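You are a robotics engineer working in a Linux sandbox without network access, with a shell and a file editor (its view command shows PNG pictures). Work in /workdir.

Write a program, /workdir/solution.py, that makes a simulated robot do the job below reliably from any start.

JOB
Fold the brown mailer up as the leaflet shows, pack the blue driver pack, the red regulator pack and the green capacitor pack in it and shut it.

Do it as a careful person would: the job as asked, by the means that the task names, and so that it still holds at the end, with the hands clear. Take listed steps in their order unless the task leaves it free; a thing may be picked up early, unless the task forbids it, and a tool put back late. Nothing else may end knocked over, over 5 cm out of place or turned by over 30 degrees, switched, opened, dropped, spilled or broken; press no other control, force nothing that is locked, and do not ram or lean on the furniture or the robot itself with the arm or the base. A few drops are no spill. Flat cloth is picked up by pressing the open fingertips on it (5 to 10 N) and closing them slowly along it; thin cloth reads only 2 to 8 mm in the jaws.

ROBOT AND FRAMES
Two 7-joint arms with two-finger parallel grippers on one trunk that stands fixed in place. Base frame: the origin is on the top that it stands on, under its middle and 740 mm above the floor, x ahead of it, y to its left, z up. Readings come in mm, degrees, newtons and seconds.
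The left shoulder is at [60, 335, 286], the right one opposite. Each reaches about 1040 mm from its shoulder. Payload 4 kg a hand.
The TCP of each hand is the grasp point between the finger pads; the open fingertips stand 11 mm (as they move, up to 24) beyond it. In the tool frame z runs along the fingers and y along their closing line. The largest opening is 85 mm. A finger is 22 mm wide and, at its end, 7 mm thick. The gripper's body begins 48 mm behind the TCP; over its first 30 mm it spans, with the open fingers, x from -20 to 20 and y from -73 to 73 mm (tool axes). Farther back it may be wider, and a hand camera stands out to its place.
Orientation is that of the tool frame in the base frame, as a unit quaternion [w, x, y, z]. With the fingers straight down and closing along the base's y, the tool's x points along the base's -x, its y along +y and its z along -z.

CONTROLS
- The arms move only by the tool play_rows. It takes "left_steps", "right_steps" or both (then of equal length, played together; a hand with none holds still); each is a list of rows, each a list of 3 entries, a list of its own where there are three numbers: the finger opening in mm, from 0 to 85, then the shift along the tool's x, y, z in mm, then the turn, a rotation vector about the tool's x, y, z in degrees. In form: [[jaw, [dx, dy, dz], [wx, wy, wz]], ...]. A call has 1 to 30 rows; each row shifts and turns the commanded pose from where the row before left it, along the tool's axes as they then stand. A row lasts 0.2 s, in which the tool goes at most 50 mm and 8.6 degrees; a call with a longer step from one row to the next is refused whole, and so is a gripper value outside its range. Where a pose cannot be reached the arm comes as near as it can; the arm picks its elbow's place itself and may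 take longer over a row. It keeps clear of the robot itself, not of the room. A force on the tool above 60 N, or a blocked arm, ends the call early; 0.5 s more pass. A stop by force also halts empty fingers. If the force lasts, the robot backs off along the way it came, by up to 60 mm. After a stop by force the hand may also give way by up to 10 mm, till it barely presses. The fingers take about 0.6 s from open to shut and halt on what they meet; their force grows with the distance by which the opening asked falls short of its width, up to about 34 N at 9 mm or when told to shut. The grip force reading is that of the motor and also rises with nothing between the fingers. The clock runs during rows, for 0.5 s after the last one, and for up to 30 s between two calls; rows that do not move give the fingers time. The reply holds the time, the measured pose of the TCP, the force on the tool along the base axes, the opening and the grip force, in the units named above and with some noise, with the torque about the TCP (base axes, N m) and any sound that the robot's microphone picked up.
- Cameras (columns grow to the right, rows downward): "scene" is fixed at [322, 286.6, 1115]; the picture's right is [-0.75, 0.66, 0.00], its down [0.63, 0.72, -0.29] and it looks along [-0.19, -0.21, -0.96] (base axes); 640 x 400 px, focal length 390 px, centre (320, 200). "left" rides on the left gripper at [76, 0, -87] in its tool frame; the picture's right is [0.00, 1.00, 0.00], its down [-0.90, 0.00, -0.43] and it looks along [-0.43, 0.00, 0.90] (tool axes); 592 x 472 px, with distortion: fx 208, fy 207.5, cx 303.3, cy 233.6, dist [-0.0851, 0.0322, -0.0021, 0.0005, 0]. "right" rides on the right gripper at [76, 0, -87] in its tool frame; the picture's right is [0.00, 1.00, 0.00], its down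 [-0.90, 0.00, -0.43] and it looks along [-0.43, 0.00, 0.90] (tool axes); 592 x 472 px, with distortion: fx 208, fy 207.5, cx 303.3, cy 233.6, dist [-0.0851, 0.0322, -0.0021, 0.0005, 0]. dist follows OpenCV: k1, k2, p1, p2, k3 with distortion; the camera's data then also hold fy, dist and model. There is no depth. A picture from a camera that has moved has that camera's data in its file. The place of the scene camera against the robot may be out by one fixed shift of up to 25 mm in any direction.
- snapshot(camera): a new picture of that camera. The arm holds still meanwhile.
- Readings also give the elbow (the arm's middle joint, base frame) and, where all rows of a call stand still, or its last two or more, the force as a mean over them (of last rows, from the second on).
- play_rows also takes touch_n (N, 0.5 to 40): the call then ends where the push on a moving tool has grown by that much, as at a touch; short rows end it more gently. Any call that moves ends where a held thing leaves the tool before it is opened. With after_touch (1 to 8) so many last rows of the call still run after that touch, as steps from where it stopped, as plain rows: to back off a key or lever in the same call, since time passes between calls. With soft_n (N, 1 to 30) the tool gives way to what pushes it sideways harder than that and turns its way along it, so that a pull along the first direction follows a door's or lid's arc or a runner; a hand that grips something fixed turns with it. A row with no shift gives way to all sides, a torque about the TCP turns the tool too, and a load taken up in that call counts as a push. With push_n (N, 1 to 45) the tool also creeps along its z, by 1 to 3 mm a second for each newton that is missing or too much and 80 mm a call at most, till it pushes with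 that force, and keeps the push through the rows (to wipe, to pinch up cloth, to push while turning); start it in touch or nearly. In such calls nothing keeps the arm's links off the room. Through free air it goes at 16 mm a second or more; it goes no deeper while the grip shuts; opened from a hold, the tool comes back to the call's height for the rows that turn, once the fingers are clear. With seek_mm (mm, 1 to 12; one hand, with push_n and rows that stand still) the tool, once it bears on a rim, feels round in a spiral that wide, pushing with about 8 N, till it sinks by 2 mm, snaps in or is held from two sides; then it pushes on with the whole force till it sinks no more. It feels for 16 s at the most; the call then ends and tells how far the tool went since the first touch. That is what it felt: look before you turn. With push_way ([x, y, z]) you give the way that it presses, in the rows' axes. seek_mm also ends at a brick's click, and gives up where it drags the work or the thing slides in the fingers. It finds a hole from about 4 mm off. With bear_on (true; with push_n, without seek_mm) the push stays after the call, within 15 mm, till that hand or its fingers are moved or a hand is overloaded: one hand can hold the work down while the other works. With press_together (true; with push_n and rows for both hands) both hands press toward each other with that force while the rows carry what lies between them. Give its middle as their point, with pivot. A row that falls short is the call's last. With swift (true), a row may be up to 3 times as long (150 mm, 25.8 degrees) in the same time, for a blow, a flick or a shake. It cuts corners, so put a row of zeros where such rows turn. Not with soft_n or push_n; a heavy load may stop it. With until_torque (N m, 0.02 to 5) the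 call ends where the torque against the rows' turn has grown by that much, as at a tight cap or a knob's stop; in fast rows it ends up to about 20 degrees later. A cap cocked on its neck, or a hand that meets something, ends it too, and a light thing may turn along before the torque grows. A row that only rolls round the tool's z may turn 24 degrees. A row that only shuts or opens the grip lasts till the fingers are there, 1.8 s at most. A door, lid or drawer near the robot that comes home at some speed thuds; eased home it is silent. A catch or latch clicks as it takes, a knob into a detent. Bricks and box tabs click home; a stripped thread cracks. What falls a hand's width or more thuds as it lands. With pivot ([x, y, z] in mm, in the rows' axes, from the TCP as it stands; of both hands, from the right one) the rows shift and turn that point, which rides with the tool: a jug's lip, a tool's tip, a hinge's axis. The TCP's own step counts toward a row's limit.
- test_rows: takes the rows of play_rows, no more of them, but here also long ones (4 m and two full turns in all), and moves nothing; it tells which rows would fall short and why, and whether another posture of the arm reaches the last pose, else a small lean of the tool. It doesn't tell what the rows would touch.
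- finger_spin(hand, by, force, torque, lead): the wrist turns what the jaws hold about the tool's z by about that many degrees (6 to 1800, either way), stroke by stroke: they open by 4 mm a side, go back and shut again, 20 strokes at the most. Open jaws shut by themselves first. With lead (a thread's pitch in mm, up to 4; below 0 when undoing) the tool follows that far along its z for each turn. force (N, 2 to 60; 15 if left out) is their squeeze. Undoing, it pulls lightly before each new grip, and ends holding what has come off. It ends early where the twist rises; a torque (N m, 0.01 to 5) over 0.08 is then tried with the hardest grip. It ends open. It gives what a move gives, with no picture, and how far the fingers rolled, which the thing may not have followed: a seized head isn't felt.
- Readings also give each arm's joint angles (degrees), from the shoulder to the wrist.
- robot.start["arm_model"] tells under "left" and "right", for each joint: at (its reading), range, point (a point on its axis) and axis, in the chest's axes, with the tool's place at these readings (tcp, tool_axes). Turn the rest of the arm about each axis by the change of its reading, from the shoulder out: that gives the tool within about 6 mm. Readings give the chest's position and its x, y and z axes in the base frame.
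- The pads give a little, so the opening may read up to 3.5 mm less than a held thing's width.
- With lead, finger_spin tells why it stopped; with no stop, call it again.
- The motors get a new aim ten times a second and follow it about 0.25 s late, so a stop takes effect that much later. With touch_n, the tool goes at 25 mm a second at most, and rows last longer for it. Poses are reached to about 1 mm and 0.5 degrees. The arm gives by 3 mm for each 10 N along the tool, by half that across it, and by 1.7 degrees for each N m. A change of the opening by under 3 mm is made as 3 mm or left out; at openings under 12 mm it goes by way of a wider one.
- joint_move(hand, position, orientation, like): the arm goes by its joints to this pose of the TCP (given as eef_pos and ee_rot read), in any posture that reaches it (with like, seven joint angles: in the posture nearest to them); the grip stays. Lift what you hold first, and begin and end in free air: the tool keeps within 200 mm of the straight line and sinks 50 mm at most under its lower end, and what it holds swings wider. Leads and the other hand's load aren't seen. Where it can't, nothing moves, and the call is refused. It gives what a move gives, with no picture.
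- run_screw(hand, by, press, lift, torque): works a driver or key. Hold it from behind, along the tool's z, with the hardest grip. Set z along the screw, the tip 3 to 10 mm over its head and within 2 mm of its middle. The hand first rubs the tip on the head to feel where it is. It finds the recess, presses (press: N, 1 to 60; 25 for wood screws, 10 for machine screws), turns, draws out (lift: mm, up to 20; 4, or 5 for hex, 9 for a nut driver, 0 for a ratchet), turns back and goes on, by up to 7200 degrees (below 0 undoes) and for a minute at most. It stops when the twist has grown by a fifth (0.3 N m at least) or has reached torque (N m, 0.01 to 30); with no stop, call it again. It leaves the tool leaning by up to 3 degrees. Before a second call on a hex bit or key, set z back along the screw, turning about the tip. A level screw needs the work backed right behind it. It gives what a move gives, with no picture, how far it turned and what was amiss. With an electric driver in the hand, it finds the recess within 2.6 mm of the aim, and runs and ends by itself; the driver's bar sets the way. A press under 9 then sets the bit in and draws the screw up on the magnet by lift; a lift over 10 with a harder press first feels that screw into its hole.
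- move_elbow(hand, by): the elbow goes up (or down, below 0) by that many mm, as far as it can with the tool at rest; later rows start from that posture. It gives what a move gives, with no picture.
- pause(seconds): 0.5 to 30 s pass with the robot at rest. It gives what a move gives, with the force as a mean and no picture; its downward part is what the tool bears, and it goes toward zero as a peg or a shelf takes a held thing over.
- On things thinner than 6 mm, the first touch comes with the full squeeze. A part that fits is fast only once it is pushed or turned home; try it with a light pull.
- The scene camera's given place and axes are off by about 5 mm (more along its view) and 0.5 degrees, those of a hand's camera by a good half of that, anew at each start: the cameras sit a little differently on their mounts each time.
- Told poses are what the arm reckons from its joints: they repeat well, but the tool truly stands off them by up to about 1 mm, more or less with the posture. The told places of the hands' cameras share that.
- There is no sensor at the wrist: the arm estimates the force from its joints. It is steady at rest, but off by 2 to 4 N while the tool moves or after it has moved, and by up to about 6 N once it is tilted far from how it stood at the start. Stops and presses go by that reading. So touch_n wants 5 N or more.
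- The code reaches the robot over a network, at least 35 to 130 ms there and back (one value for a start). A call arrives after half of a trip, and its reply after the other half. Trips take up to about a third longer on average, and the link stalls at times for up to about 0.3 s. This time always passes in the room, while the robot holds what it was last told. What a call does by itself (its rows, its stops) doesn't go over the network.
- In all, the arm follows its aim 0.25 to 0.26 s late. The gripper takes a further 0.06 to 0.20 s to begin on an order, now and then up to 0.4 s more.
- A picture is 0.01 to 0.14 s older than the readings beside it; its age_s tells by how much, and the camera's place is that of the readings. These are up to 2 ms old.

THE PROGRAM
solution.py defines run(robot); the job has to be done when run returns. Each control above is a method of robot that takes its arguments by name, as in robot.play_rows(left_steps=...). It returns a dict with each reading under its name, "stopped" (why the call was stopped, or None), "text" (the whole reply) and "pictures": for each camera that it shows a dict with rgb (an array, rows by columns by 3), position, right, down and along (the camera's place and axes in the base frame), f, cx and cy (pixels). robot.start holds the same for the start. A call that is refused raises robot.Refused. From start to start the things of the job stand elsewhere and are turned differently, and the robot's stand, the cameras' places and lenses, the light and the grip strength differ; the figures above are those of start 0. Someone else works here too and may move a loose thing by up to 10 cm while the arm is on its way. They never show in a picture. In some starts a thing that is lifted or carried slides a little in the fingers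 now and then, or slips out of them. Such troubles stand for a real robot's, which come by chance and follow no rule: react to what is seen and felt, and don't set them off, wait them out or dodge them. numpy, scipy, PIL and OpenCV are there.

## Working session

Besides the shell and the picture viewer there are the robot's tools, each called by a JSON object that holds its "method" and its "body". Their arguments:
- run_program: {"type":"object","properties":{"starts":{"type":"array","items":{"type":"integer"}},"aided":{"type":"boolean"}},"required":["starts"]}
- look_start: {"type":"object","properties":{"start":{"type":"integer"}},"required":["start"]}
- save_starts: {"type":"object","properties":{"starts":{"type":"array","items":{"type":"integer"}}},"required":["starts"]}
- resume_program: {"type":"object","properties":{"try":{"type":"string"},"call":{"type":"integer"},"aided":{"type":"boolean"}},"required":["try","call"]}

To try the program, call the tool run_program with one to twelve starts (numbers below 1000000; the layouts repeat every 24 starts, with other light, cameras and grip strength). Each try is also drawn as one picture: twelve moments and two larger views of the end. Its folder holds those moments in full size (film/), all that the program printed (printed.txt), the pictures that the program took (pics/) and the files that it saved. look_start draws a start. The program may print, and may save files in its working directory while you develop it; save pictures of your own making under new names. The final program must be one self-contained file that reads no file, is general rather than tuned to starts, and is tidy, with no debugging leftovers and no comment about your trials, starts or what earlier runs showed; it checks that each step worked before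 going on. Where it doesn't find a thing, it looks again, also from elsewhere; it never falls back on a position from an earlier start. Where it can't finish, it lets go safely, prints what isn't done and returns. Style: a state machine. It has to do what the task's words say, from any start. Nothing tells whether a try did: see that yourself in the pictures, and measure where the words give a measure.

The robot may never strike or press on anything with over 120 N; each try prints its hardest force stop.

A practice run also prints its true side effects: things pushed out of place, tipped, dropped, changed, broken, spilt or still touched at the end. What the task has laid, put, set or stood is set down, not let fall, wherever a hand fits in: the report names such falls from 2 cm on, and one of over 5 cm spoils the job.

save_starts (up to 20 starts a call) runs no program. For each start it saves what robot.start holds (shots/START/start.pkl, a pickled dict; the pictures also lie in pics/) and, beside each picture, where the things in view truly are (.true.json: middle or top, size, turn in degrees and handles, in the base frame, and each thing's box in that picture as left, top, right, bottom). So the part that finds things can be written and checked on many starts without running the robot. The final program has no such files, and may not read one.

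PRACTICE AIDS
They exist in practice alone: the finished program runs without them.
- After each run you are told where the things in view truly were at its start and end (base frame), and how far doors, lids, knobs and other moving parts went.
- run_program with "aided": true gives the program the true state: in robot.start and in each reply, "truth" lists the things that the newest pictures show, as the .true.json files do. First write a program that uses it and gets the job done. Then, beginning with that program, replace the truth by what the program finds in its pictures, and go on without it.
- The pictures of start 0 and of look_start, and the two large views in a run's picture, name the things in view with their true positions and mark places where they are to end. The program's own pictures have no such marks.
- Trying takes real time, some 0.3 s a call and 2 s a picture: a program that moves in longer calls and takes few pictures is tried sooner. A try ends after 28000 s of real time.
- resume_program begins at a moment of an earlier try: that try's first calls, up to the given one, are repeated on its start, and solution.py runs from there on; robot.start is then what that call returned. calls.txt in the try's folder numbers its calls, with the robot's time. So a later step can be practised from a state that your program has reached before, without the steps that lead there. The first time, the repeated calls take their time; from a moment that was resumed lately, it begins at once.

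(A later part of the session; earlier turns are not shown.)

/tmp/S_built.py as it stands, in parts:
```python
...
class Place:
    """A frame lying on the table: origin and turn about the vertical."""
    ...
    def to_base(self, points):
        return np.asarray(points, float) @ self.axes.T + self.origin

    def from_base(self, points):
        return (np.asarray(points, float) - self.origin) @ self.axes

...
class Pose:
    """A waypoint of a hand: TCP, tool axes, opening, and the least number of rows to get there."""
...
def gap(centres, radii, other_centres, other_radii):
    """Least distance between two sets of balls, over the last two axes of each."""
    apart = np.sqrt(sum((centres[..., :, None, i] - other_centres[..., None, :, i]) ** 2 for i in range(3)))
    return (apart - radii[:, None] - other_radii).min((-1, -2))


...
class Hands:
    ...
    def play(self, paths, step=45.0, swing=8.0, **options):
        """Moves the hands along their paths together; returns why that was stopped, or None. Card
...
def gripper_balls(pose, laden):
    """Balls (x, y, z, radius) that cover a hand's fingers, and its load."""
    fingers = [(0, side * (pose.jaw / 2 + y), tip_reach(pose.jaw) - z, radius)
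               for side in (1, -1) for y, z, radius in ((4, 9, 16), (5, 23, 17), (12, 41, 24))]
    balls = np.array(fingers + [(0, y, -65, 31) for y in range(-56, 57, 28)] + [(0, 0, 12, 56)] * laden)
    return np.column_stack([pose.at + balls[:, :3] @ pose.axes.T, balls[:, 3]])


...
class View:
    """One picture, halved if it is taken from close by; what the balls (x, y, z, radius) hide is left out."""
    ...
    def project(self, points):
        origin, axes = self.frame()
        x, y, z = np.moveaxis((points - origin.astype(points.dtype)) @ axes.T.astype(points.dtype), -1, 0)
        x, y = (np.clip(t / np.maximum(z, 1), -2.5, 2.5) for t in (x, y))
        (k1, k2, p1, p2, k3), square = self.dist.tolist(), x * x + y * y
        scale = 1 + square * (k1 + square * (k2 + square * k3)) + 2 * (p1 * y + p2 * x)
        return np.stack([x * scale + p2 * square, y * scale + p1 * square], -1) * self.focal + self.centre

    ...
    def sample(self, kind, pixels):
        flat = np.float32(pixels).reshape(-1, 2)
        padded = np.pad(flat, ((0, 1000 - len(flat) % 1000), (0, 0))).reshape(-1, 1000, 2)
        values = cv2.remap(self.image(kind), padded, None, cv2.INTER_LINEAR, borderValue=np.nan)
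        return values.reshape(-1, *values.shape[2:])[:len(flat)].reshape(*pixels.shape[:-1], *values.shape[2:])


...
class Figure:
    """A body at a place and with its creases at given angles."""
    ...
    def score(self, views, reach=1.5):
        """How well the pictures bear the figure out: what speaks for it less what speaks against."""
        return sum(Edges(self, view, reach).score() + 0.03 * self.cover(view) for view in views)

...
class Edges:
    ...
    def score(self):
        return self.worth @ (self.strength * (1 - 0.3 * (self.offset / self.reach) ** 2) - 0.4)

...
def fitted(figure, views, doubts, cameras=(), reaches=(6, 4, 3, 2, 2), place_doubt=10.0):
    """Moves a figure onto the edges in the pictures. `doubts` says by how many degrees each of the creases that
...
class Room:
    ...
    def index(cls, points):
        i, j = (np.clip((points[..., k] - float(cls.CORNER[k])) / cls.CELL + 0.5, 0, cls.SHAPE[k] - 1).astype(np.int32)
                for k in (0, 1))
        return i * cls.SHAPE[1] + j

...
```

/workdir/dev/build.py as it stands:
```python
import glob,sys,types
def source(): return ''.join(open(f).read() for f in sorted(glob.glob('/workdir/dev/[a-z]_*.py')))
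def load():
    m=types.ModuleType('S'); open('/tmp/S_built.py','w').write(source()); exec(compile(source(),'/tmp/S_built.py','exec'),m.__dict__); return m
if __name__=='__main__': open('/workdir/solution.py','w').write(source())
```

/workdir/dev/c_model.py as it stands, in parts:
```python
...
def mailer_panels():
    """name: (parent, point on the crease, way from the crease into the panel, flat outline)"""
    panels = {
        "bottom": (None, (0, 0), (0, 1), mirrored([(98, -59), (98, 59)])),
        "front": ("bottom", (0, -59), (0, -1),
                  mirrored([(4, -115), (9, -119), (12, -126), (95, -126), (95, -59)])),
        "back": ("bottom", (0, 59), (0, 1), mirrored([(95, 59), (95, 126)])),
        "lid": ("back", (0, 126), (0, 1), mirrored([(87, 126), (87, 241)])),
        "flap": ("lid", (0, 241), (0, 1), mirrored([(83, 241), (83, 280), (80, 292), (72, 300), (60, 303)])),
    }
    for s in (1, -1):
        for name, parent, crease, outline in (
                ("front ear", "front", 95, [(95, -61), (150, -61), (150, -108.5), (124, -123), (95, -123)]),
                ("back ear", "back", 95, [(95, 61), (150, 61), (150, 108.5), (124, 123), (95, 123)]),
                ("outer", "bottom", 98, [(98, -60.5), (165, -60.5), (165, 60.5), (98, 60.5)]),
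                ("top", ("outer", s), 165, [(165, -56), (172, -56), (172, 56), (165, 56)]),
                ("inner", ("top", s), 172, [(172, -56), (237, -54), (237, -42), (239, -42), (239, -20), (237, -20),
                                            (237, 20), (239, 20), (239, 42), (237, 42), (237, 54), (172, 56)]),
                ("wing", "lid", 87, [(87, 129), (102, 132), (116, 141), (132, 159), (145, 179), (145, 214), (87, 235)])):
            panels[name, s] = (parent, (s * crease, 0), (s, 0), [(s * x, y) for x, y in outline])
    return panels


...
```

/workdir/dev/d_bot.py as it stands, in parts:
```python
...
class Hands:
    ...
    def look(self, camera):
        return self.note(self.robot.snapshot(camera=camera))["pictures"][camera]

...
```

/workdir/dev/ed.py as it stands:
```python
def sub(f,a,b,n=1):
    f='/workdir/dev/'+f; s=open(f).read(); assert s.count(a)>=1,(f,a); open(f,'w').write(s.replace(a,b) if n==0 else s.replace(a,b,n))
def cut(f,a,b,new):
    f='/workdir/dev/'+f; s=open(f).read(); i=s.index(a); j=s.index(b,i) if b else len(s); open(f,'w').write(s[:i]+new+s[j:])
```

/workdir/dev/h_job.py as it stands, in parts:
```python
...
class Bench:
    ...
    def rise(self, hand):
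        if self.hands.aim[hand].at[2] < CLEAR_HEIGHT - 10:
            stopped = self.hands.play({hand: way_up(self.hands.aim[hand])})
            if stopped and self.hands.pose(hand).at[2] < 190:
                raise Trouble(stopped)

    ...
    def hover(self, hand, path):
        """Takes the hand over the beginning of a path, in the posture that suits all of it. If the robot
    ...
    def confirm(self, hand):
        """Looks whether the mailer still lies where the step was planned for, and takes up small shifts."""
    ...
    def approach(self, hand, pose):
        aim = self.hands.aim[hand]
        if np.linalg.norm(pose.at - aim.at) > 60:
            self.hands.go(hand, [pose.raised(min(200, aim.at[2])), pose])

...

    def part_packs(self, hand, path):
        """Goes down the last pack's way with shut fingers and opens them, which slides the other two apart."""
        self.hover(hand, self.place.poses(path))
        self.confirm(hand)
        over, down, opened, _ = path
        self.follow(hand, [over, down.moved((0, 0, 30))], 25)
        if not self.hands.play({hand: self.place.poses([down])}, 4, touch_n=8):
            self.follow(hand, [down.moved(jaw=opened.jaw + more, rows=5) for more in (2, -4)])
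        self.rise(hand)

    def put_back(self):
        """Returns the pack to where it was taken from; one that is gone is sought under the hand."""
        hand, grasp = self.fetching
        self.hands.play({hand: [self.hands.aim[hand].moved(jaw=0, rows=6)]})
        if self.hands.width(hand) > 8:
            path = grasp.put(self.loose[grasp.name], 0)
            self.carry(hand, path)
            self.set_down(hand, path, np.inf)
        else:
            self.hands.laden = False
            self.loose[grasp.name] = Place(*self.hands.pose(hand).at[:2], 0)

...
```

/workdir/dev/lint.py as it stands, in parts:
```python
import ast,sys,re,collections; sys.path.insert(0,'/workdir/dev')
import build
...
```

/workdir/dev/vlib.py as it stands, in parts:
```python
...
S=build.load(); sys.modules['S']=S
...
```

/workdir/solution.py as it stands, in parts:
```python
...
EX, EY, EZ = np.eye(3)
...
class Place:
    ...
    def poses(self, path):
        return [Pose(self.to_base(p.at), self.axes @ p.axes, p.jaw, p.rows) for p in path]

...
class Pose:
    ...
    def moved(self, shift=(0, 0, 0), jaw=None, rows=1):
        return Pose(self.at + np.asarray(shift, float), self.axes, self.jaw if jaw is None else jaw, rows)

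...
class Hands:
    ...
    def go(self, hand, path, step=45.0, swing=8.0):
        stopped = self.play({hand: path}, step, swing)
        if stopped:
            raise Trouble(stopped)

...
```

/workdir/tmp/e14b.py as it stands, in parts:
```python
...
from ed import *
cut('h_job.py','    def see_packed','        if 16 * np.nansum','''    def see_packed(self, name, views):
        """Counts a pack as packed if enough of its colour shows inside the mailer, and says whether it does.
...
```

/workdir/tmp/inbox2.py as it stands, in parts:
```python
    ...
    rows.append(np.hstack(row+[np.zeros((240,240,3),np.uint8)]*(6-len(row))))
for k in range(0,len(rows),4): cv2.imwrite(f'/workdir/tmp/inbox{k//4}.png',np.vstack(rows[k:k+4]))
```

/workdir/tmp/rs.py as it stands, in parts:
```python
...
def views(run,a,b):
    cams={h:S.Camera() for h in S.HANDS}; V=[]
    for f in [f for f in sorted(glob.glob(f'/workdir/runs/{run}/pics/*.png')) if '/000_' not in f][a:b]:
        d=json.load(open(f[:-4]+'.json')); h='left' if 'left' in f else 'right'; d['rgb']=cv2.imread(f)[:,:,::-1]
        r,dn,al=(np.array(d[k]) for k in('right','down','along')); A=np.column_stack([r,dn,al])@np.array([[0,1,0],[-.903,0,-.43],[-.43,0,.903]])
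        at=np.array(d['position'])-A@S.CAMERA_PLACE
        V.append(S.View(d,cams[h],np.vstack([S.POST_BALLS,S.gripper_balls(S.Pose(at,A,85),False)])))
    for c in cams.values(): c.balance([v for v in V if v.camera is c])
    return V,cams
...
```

```bash
cd /workdir && for s in 295 307 306 303; do echo "== $s"; awk '$1>=255 && $1<=335 {printf "%s:%s:%s ",$1,$2,substr($4,1,4)}' runs/081_start$s/calls.txt; echo; ls runs/081_start$s/pics/*.png | sed 's/.*\///;s/.png//' | sort -n | awk -F_ '$1>240 && $1<360 {printf "%s ",$0}'; echo; done; cat runs/081_start295/pics/326_right.json
```

```text
== 295
255:609.0:snap 256:610.5:play 257:612.9:play 258:614.5:play 259:614.6:snap 260:616.6:play 261:618.0:play 262:618.2:test 263:624.4:play 264:624.5:snap 265:625.4:play 266:629.4:play 267:631.8:play 268:634.0:play 269:637.0:join 270:639.6:join 271:639.7:snap 272:641.3:play 273:641.4:snap 274:645.9:join 275:648.0:join 276:648.1:test 277:648.2:snap 278:650.0:play 279:653.8:play 280:655.2:play 281:661.0:join 282:661.1:test 283:661.2:snap 284:663.4:play 285:664.8:play 286:668.0:play 287:669.8:move 288:672.6:play 289:675.5:play 290:682.1:play 291:685.9:play 292:688.1:play 293:689.4:play 294:696.6:join 295:700.6:play 296:702.5:join 297:704.3:join 298:706.9:play 299:707.0:snap 300:708.7:play 301:708.8:snap 302:712.0:join 303:713.9:join 304:714.0:test 305:714.1:snap 306:716.0:play 307:719.8:play 308:725.7:join 309:725.9:test 310:726.0:snap 311:728.0:play 312:729.2:play 313:735.9:play 314:742.5:play 315:745.5:play 316:748.1:play 317:748.9:play 318:752.5:play 319:754.3:join 320:758.5:join 321:760.1:play 322:760.2:snap 323:761.8:play 324:761.9:snap 325:771.1:join 326:771.2:test 327:771.4:snap 328:773.1:play 329:776.9:play 330:780.3:play 331:785.3:join 332:785.4:test 333:785.5:snap 334:787.8:play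 335:789.0:play 
242_right 248_right 255_left 257_right 264_right 268_right 273_right 281_left 283_right 287_right 296_right 301_right 306_right 313_left 315_right 320_left 326_right 343_left 345_right 349_left 355_right 
== 307
255:591.2:join 256:593.7:join 257:597.0:join 258:598.6:play 259:598.7:snap 260:598.7:snap 261:601.8:join 262:604.4:join 263:604.5:test 264:604.5:snap 265:606.1:play 266:607.5:play 267:609.7:play 268:611.7:play 269:618.0:join 270:618.0:test 271:619.7:play 272:621.3:play 273:621.4:snap 274:622.8:play 275:625.3:play 276:626.7:play 277:626.8:snap 278:629.0:play 279:630.4:play 280:630.6:test 281:633.2:play 282:634.9:play 283:635.0:snap 284:635.8:play 285:639.9:play 286:642.4:play 287:644.0:play 288:646.9:join 289:650.0:join 290:651.6:play 291:651.7:snap 292:651.8:snap 293:655.8:join 294:660.3:join 295:660.4:test 296:660.5:snap 297:663.0:play 298:666.8:play 299:668.2:play 300:674.6:join 301:674.7:test 302:674.7:snap 303:676.6:play 304:679.2:move 305:680.5:play 306:683.7:play 307:685.2:move 308:688.0:play 309:690.7:play 310:697.3:play 311:701.2:play 312:703.4:play 313:704.6:play 314:708.5:play 315:710.5:join 316:717.3:join 317:719.1:play 318:719.1:snap 319:721.7:play 320:721.8:snap 321:724.6:join 322:726.4:join 323:726.5:test 324:726.5:snap 325:728.4:play 326:732.2:play 327:736.9:join 328:736.9:test 329:737.0:snap 330:739.6:play 331:746.1:play 332:753.2:play 333:756.3:play 334:758.7:play 335:762.0:play 
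245_left 247_right 250_left 251_right 258_right 262_right 267_right 275_left 277_right 282_left 286_left 292_left 302_left 303_right 307_left 317_left 321_left 327_left 336_left 337_right 341_right 347_left 
== 306
255:585.0:snap 256:585.0:snap 257:588.1:join 258:590.8:join 259:590.8:test 260:590.8:snap 261:592.5:play 262:593.8:play 263:596.0:play 264:599.1:play 265:601.0:play 266:603.6:join 267:603.6:test 268:605.2:play 269:606.7:play 270:606.7:snap 271:608.1:play 272:610.5:play 273:611.8:play 274:611.8:snap 275:613.9:play 276:615.2:play 277:615.3:test 278:619.5:play 279:619.5:snap 280:620.3:play 281:625.0:play 282:627.6:play 283:629.3:play 284:632.0:join 285:634.8:join 286:636.3:play 287:636.3:snap 288:636.4:snap 289:642.3:join 290:646.3:join 291:646.4:test 292:646.4:snap 293:648.0:play 294:651.8:play 295:653.8:play 296:662.3:join 297:662.3:test 298:662.4:snap 299:664.5:play 300:665.9:play 301:669.2:play 302:672.0:play 303:674.8:play 304:681.3:play 305:685.4:play 306:687.5:play 307:688.7:play 308:692.1:play 309:694.0:join 310:700.3:join 311:701.9:play 312:701.9:snap 313:703.7:play 314:703.7:snap 315:711.0:join 316:712.7:join 317:712.8:test 318:712.8:snap 319:714.6:play 320:718.3:play 321:719.5:play 322:726.1:join 323:726.1:test 324:726.1:snap 325:728.5:play 326:729.6:play 327:736.2:play 328:742.7:play 329:745.6:play 330:748.2:play 331:749.0:play 332:752.2:play 333:754.2:join 334:758.0:join 335:759.5:play 
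245_left 247_right 253_left 257_left 263_left 271_left 272_right 277_left 282_left 290_left 299_left 300_right 304_left 314_left 318_left 324_left 332_left 333_right 337_left 344_right 359_left 
== 303
255:621.9:snap 256:625.0:join 257:628.0:join 258:628.0:test 259:628.2:snap 260:630.2:play 261:631.5:play 262:633.7:play 263:636.9:play 264:639.2:play 265:645.3:join 266:645.3:test 267:647.3:play 268:648.9:play 269:648.9:snap 270:650.5:play 271:652.8:play 272:654.2:play 273:654.2:snap 274:656.3:play 275:657.7:play 276:657.8:test 277:663.2:play 278:663.2:snap 279:664.0:play 280:668.6:play 281:671.6:play 282:673.7:play 283:677.0:join 284:679.5:join 285:679.5:snap 286:681.3:play 287:681.3:snap 288:687.0:join 289:690.6:join 290:690.6:test 291:690.7:snap 292:692.4:play 293:696.2:play 294:697.9:play 295:705.7:join 296:705.7:test 297:705.8:snap 298:707.7:play 299:709.1:play 300:712.3:play 301:714.8:move 302:717.6:play 303:720.5:play 304:727.1:play 305:731.1:play 306:733.2:play 307:734.4:play 308:737.9:play 309:740.1:join 310:746.6:join 311:748.3:play 312:748.4:snap 313:750.2:play 314:750.2:snap 315:754.4:join 316:756.1:join 317:756.1:test 318:756.2:snap 319:758.0:play 320:761.8:play 321:766.2:join 322:766.2:test 323:766.3:snap 324:768.4:play 325:769.5:play 326:776.1:play 327:782.7:play 328:785.4:play 329:787.9:play 330:788.7:play 331:792.2:play 332:794.1:join 333:797.9:join 334:799.2:play 335:799.3:snap 
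247_left 249_right 254_right 258_right 263_right 271_left 273_right 279_right 283_right 289_right 296_left 298_right 302_right 313_right 317_right 322_right 330_left 332_right 336_right 342_left 359_left 
{"position": [318.5, -335.2, 416.2], "right": [-0.822, -0.5695, -0.0021], "down": [-0.5144, 0.7408, 0.4321], "along": [-0.2446, 0.3563, -0.9019], "f": 208.0, "cx": 303.3, "cy": 233.6, "fy": 207.5, "dist": [-0.0851, 0.0322, -0.0021, 0.0005, 0], "model": "radial", "age_s": 0.042}
```

```bash
cd /workdir && cat > tmp/gap.py <<'EOF'
import sys; sys.path.insert(0,'/workdir/tmp')
from rs import *
def allviews(run):
    fs=[f for f in sorted(glob.glob(f'/workdir/runs/{run}/pics/*.png')) if '/000_' not in f]
    calls=[l.split() for l in open(f'/workdir/runs/{run}/calls.txt')]
    snaps=[i for i,c in enumerate(calls) if c[3]=='snapshot']
    return fs,calls,snaps
tiles=[]
for st in sys.argv[2:]:
    run=f'{sys.argv[1]}_start{st}'; fs,calls,snaps=allviews(run); assert len(fs)==len(snaps),(len(fs),len(snaps))
    # the parting: test, snapshot, play, play, play(2.2), [play], play, join
    k=[c[3][:4] for c in calls]; t=[float(c[1]) for c in calls]
    hits=[i for i in snaps if i>200 and k[i-1]=='test' and k[i+1:i+5]==['play']*4 and 1.5<t[i+3]-t[i+2]<2.6 and t[i+2]-t[i+1]<1.8 and 'snap' not in k[i+1:i+7]]
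    for i in hits[:1]:
        n=snaps.index(i); print(st,'call',i+1,fs[n][-14:],[round(t[j+1]-t[j],1) for j in range(i,i+6)],k[i+1:i+7])
        d=json.load(open(fs[n][:-4]+'.json')); print('   ',d['position'],d['right'])
        for m in (n-2,n-1,n):
            im=cv2.imread(fs[m]); h=cv2.cvtColor(im,cv2.COLOR_BGR2HSV).astype(int); H,Sa,V=h[...,0],h[...,1],h[...,2]
            blue=(H>98)&(H<122)&(Sa>120)&(V>40); blue[340:]=0
            w=cv2.GaussianBlur(np.float32(blue),(0,0),12)*cv2.GaussianBlur(np.float32(((H<6)|(H>172))&(Sa>120)&(V>40)),(0,0),25); y,x=np.unravel_index(w.argmax(),w.shape)
            im=cv2.copyMakeBorder(im,120,120,120,120,cv2.BORDER_CONSTANT); x+=120;y+=120
            tl=np.uint8(255*(cv2.resize(im[y-70:y+70,x-70:x+70],(260,260),interpolation=cv2.INTER_CUBIC)/255)**.75); cv2.putText(tl,st+' '+fs[m].split('/')[-1][:-4],(3,14),0,.45,(0,255,255),1); tiles.append(tl)
while len(tiles)%6: tiles.append(0*tiles[0])
cv2.imwrite('/workdir/tmp/gap.png',np.vstack([np.hstack(tiles[i:i+6]) for i in range(0,len(tiles),6)]))
EOF
dev/py tmp/gap.py 081 295 307 288 294 272 297 303 306
```

```text
295 call 246 /287_right.png [2.2, 1.4, 2.3, 2.4, 6.6, 0.2] ['play', 'play', 'play', 'play', 'join', 'test']
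    [435.0, -95.3, 416.7] [-0.0433, -0.9991, -0.002]
307 call 264 s/307_left.png [1.6, 1.4, 2.2, 2.0, 6.3, 0.0] ['play', 'play', 'play', 'play', 'join', 'test']
    [404.6, 84.6, 414.8] [-0.0737, -0.9972, -0.0009]
288 call 341 s/387_left.png [1.7, 1.4, 2.2, 3.2, 2.7, 9.1] ['play', 'play', 'play', 'play', 'play', 'join']
    [354.2, -194.5, 414.9] [-0.0539, -0.9986, -0.0016]
294 call 270 /316_right.png [2.1, 1.4, 2.2, 3.2, 2.4, 7.7] ['play', 'play', 'play', 'play', 'play', 'join']
    [427.4, -18.0, 416.8] [-0.05, -0.9987, -0.0057]
272 call 277 s/319_left.png [1.6, 1.4, 2.2, 3.1, 2.0, 6.6] ['play', 'play', 'play', 'play', 'play', 'join']
    [391.8, 84.4, 415.4] [-0.1426, -0.9898, -0.0003]
297 call 246 /289_right.png [2.1, 1.4, 2.2, 3.2, 2.5, 4.2] ['play', 'play', 'play', 'play', 'play', 'join']
    [423.9, 7.4, 416.4] [-0.0229, -0.9997, 0.002]
303 call 259 /302_right.png [2.0, 1.3, 2.2, 3.2, 2.3, 6.1] ['play', 'play', 'play', 'play', 'play', 'join']
    [421.7, -101.4, 416.3] [-0.1468, -0.9891, -0.0005]
306 call 260 s/304_left.png [1.7, 1.3, 2.2, 3.1, 1.9, 2.6] ['play', 'play', 'play', 'play', 'play', 'join']
    [465.3, 160.1, 415.2] [-0.0203, -0.9998, 0.0025]
```

View /workdir/tmp/gap.png

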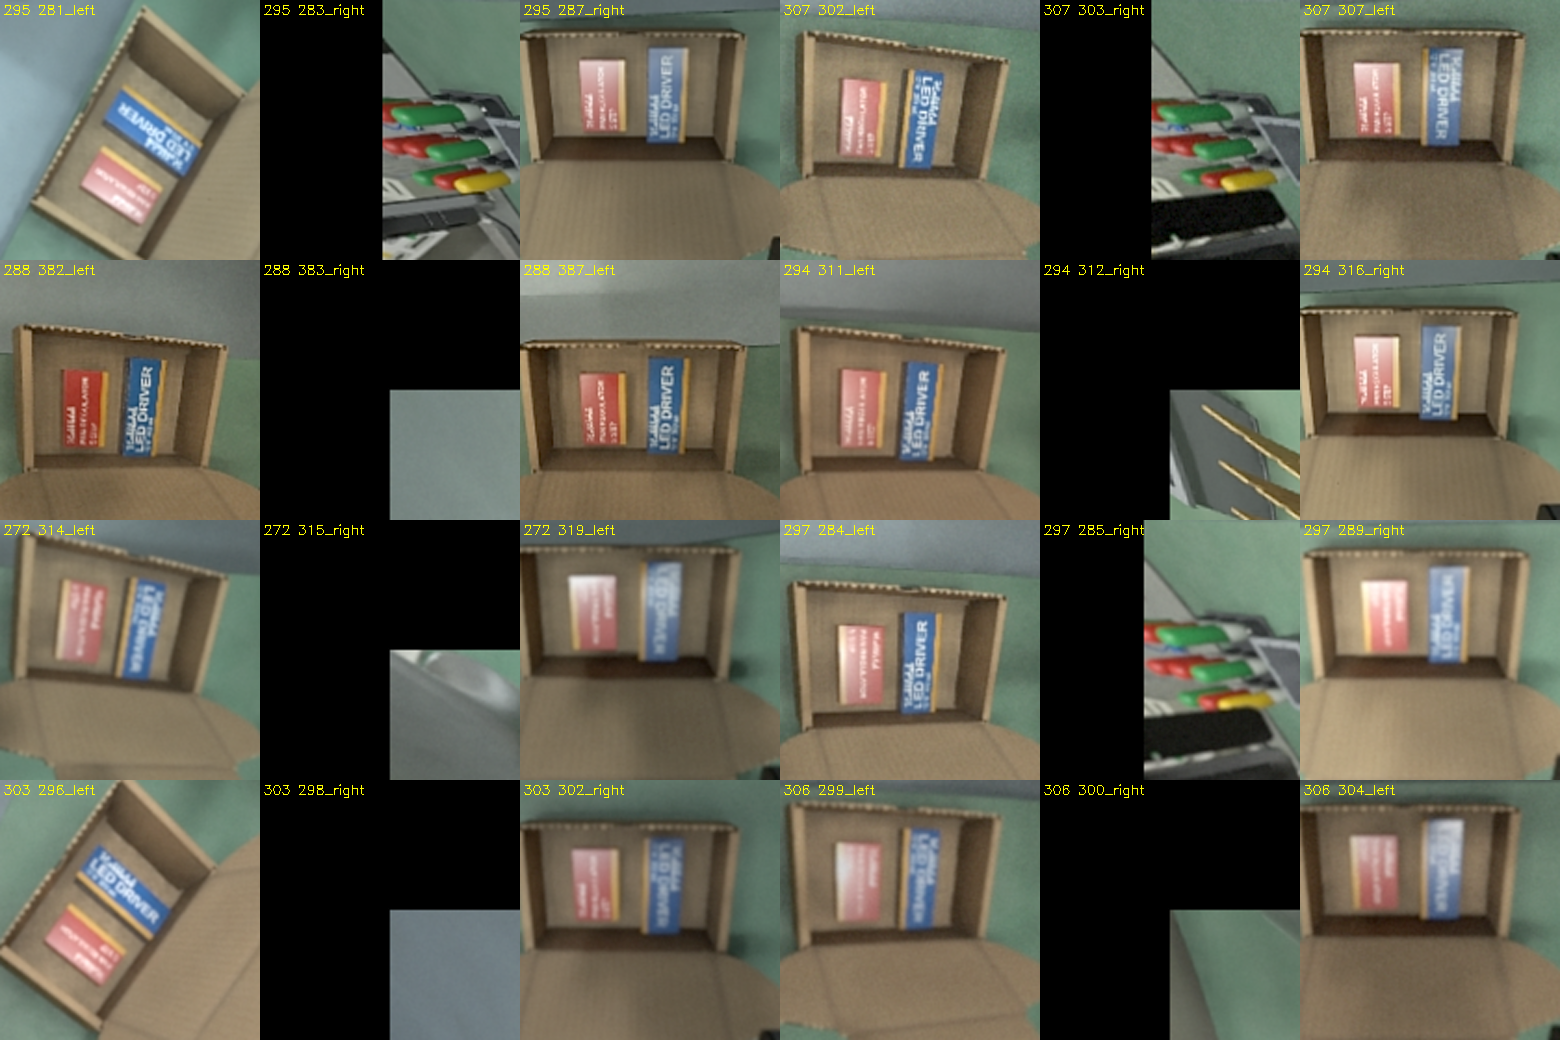

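```bash
cd /workdir && cat > tmp/gap2.py <<'EOF'
import sys; sys.path.insert(0,'/workdir/tmp')
from rs import *
P={295:'287_right',307:'307_left',288:'387_left',294:'316_right',272:'319_left',297:'289_right',303:'302_right',306:'304_left'}
T={288:(181,98,71),294:(214,-44,60),295:(212,-130,59),272:(237,100,80),297:(163,-75,55),303:(326,-115,73),306:(230,90,103),307:(199,78,63)}
tiles=[]
for st,p in P.items():
    run=f'081_start{st}'; V,cams=views(run,0,16)
    b=S.fitted(S.Figure(S.MAILER,S.Place(*T[st]),{}),V,{},list(cams.values()),reaches=(4,3,2,2,1.5))
    f=f'/workdir/runs/{run}/pics/{p}.png'; d=json.load(open(f[:-4]+'.json')); h=p.split('_')[1]; d['rgb']=cv2.imread(f)[:,:,::-1]
    r,dn,al=(np.array(d[k]) for k in('right','down','along')); A=np.column_stack([r,dn,al])@np.array([[0,1,0],[-.903,0,-.43],[-.43,0,.903]])
    at=np.array(d['position'])-A@S.CAMERA_PLACE
    v=S.View(d,cams[h],np.vstack([S.POST_BALLS,S.gripper_balls(S.Pose(at,A,85),False)]))
    yaw=np.degrees(np.arctan2(-r[1],-r[0])); H=S.Place(at[0],at[1],yaw); o=H.to_base([(3,6,0)])[0]; place=S.Place(o[0],o[1],yaw)
    ang={k:0. for k in S.PANELS}; ang.update({'front':90,'back':90,'lid':-14}); ang.update({(n,s):90 for n in('front ear','back ear','outer','top','inner') for s in(1,-1)})
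    best=max((S.fitted(S.Figure(S.MAILER,S.Place(*place.to_base([(0,dy,0)])[0][:2],yaw),ang),[v],{'lid':4.},place_doubt=4.) for dy in(0,-10,10,20)),key=lambda g:g.score([v]))
    B=best.place
    xs=np.arange(-100,100.1,.5); ys=np.arange(-70,70.1,.5)
    G=B.to_base(np.stack([*np.meshgrid(xs,ys),np.full((len(ys),len(xs)),25.)],-1).reshape(-1,3))
    im=v.sample('rgb',v.project(np.float32(G))).reshape(len(ys),len(xs),3); im=np.uint8(255*(np.nan_to_num(im).clip(0,255)/255)**.75)[:,:,::-1].copy()
    for x in(-56,-16,10,56): cv2.line(im,(int(2*x+200),0),(int(2*x+200),60),(255,255,255),1); cv2.line(im,(int(2*x+200),220),(int(2*x+200),280),(255,255,255),1)
    for y in(-54,57): cv2.line(im,(60,int(2*y+140)),(340,int(2*y+140)),(0,255,255),1)
    hx=B.from_base(at)[0]; cv2.rectangle(im,(int(2*(-3-8)+200),130),(int(2*(-3+8)+200),174),(0,255,0),1)
    cv2.putText(im,'%d hand x %.1f'%(st,hx),(3,275),0,.45,(0,255,255),1); tiles.append(im)
cv2.imwrite('/workdir/tmp/gap.png',np.vstack([np.hstack(tiles[i:i+4]) for i in(0,4)]))
EOF
dev/py tmp/gap2.py
```

```text
(no output)
```

View /workdir/tmp/gap.png

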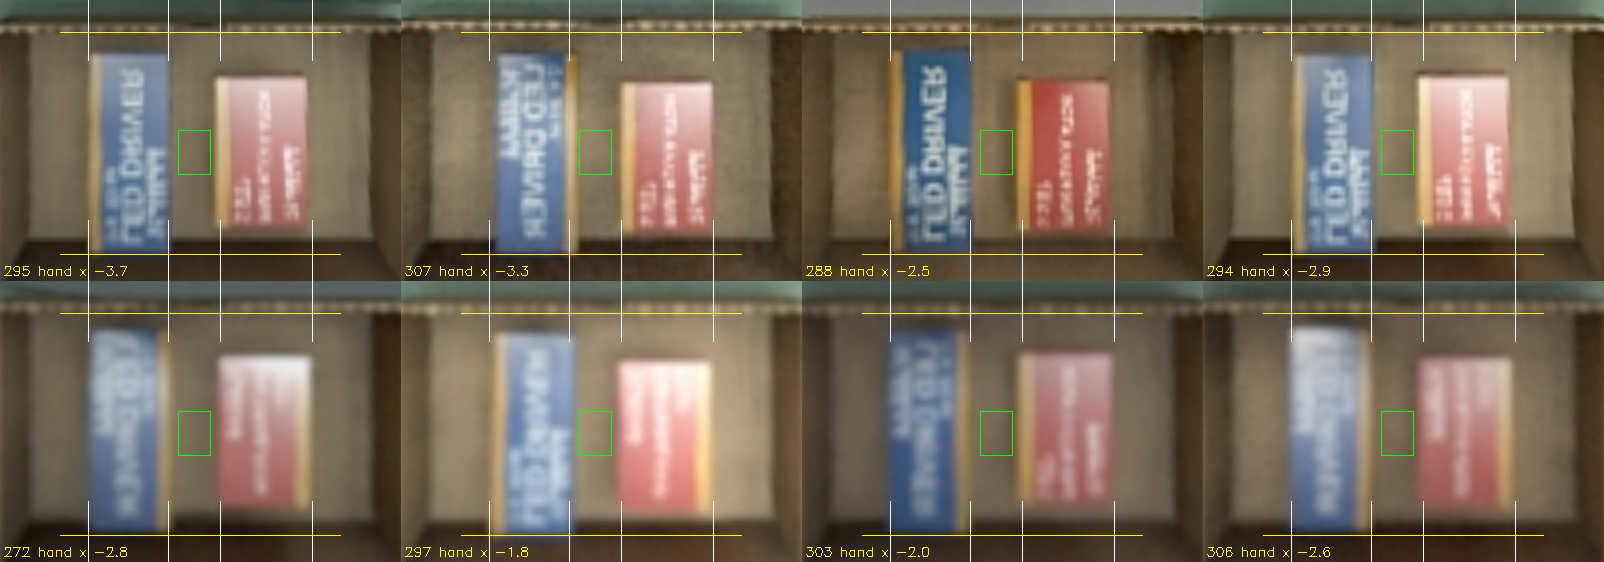

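```bash
cd /workdir && cp solution.py old/solution_081.py && cat > tmp/e14c.py <<'EOF'
import sys; sys.path.insert(0,'/workdir/dev')
from ed import *
cut('h_job.py','    def part_packs','    def put_back','''    def part_packs(self, hand, path):
        """Feels down between the first two packs with shut fingers and opens them, which slides those apart."""
        self.hover(hand, self.place.poses(path))
        self.confirm(hand)
        over, down, opened, _ = self.place.poses(path)
        self.approach(hand, over)
        for shift in (0, 3.5, -3.5, 7, -7):
            aim = down.moved(shift * self.place.axes[:, 0])
            self.hands.go(hand, [aim.moved(30 * EZ)], 25)
            if not self.hands.play({hand: [aim]}, 3, touch_n=8):
                self.hands.go(hand, [down.moved(jaw=opened.jaw + more, rows=5) for more in (2, -4)])
                break
        self.rise(hand)

''')
EOF
python3 tmp/e14c.py && python3 dev/build.py && python3 dev/lint.py | head -1; dev/py dev/mock.py 3 | cut -c1-60; md5sum solution.py
python3 - <<'EOF'
import cv2,glob,numpy as np
def row(st,names):
    T=[]
    for n in names:
        im=cv2.resize(cv2.imread(f'/workdir/runs/081_start{st}/pics/{n}.png'),(370,295)); cv2.putText(im,f'{st} {n}',(3,14),0,.5,(0,255,255),1); T.append(im)
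    return np.hstack(T)
def after(st,n,k):
    fs=sorted(f.split('/')[-1][:-4] for f in glob.glob(f'/workdir/runs/081_start{st}/pics/*.png')); i=[j for j,f in enumerate(fs) if int(f[:3])>=n][0]; return fs[i:i+k]
print(after(307,225,16)); print(after(297,285,12))
cv2.imwrite('/workdir/tmp/gap.png',np.vstack([row(307,after(307,232,4)),row(307,after(307,250,4)),row(297,after(297,290,4))]))
EOF
```

```text
long lines [] lines 2266
 3 t=826 calls=254 cpu=9 mem=285  fr:l3 ba:r5*1(301,-74,-178
ad235356e775cd1a9d3eeb058e285fd3  solution.py
['231_left', '233_right', '239_right', '245_left', '247_right', '250_left', '251_right', '258_right', '262_right', '267_right', '275_left', '277_right', '282_left', '286_left', '292_left', '302_left']
['285_right', '289_right', '300_right', '306_left', '308_right', '311_left', '312_right', '317_right', '327_right', '332_right', '337_right', '344_left']
```

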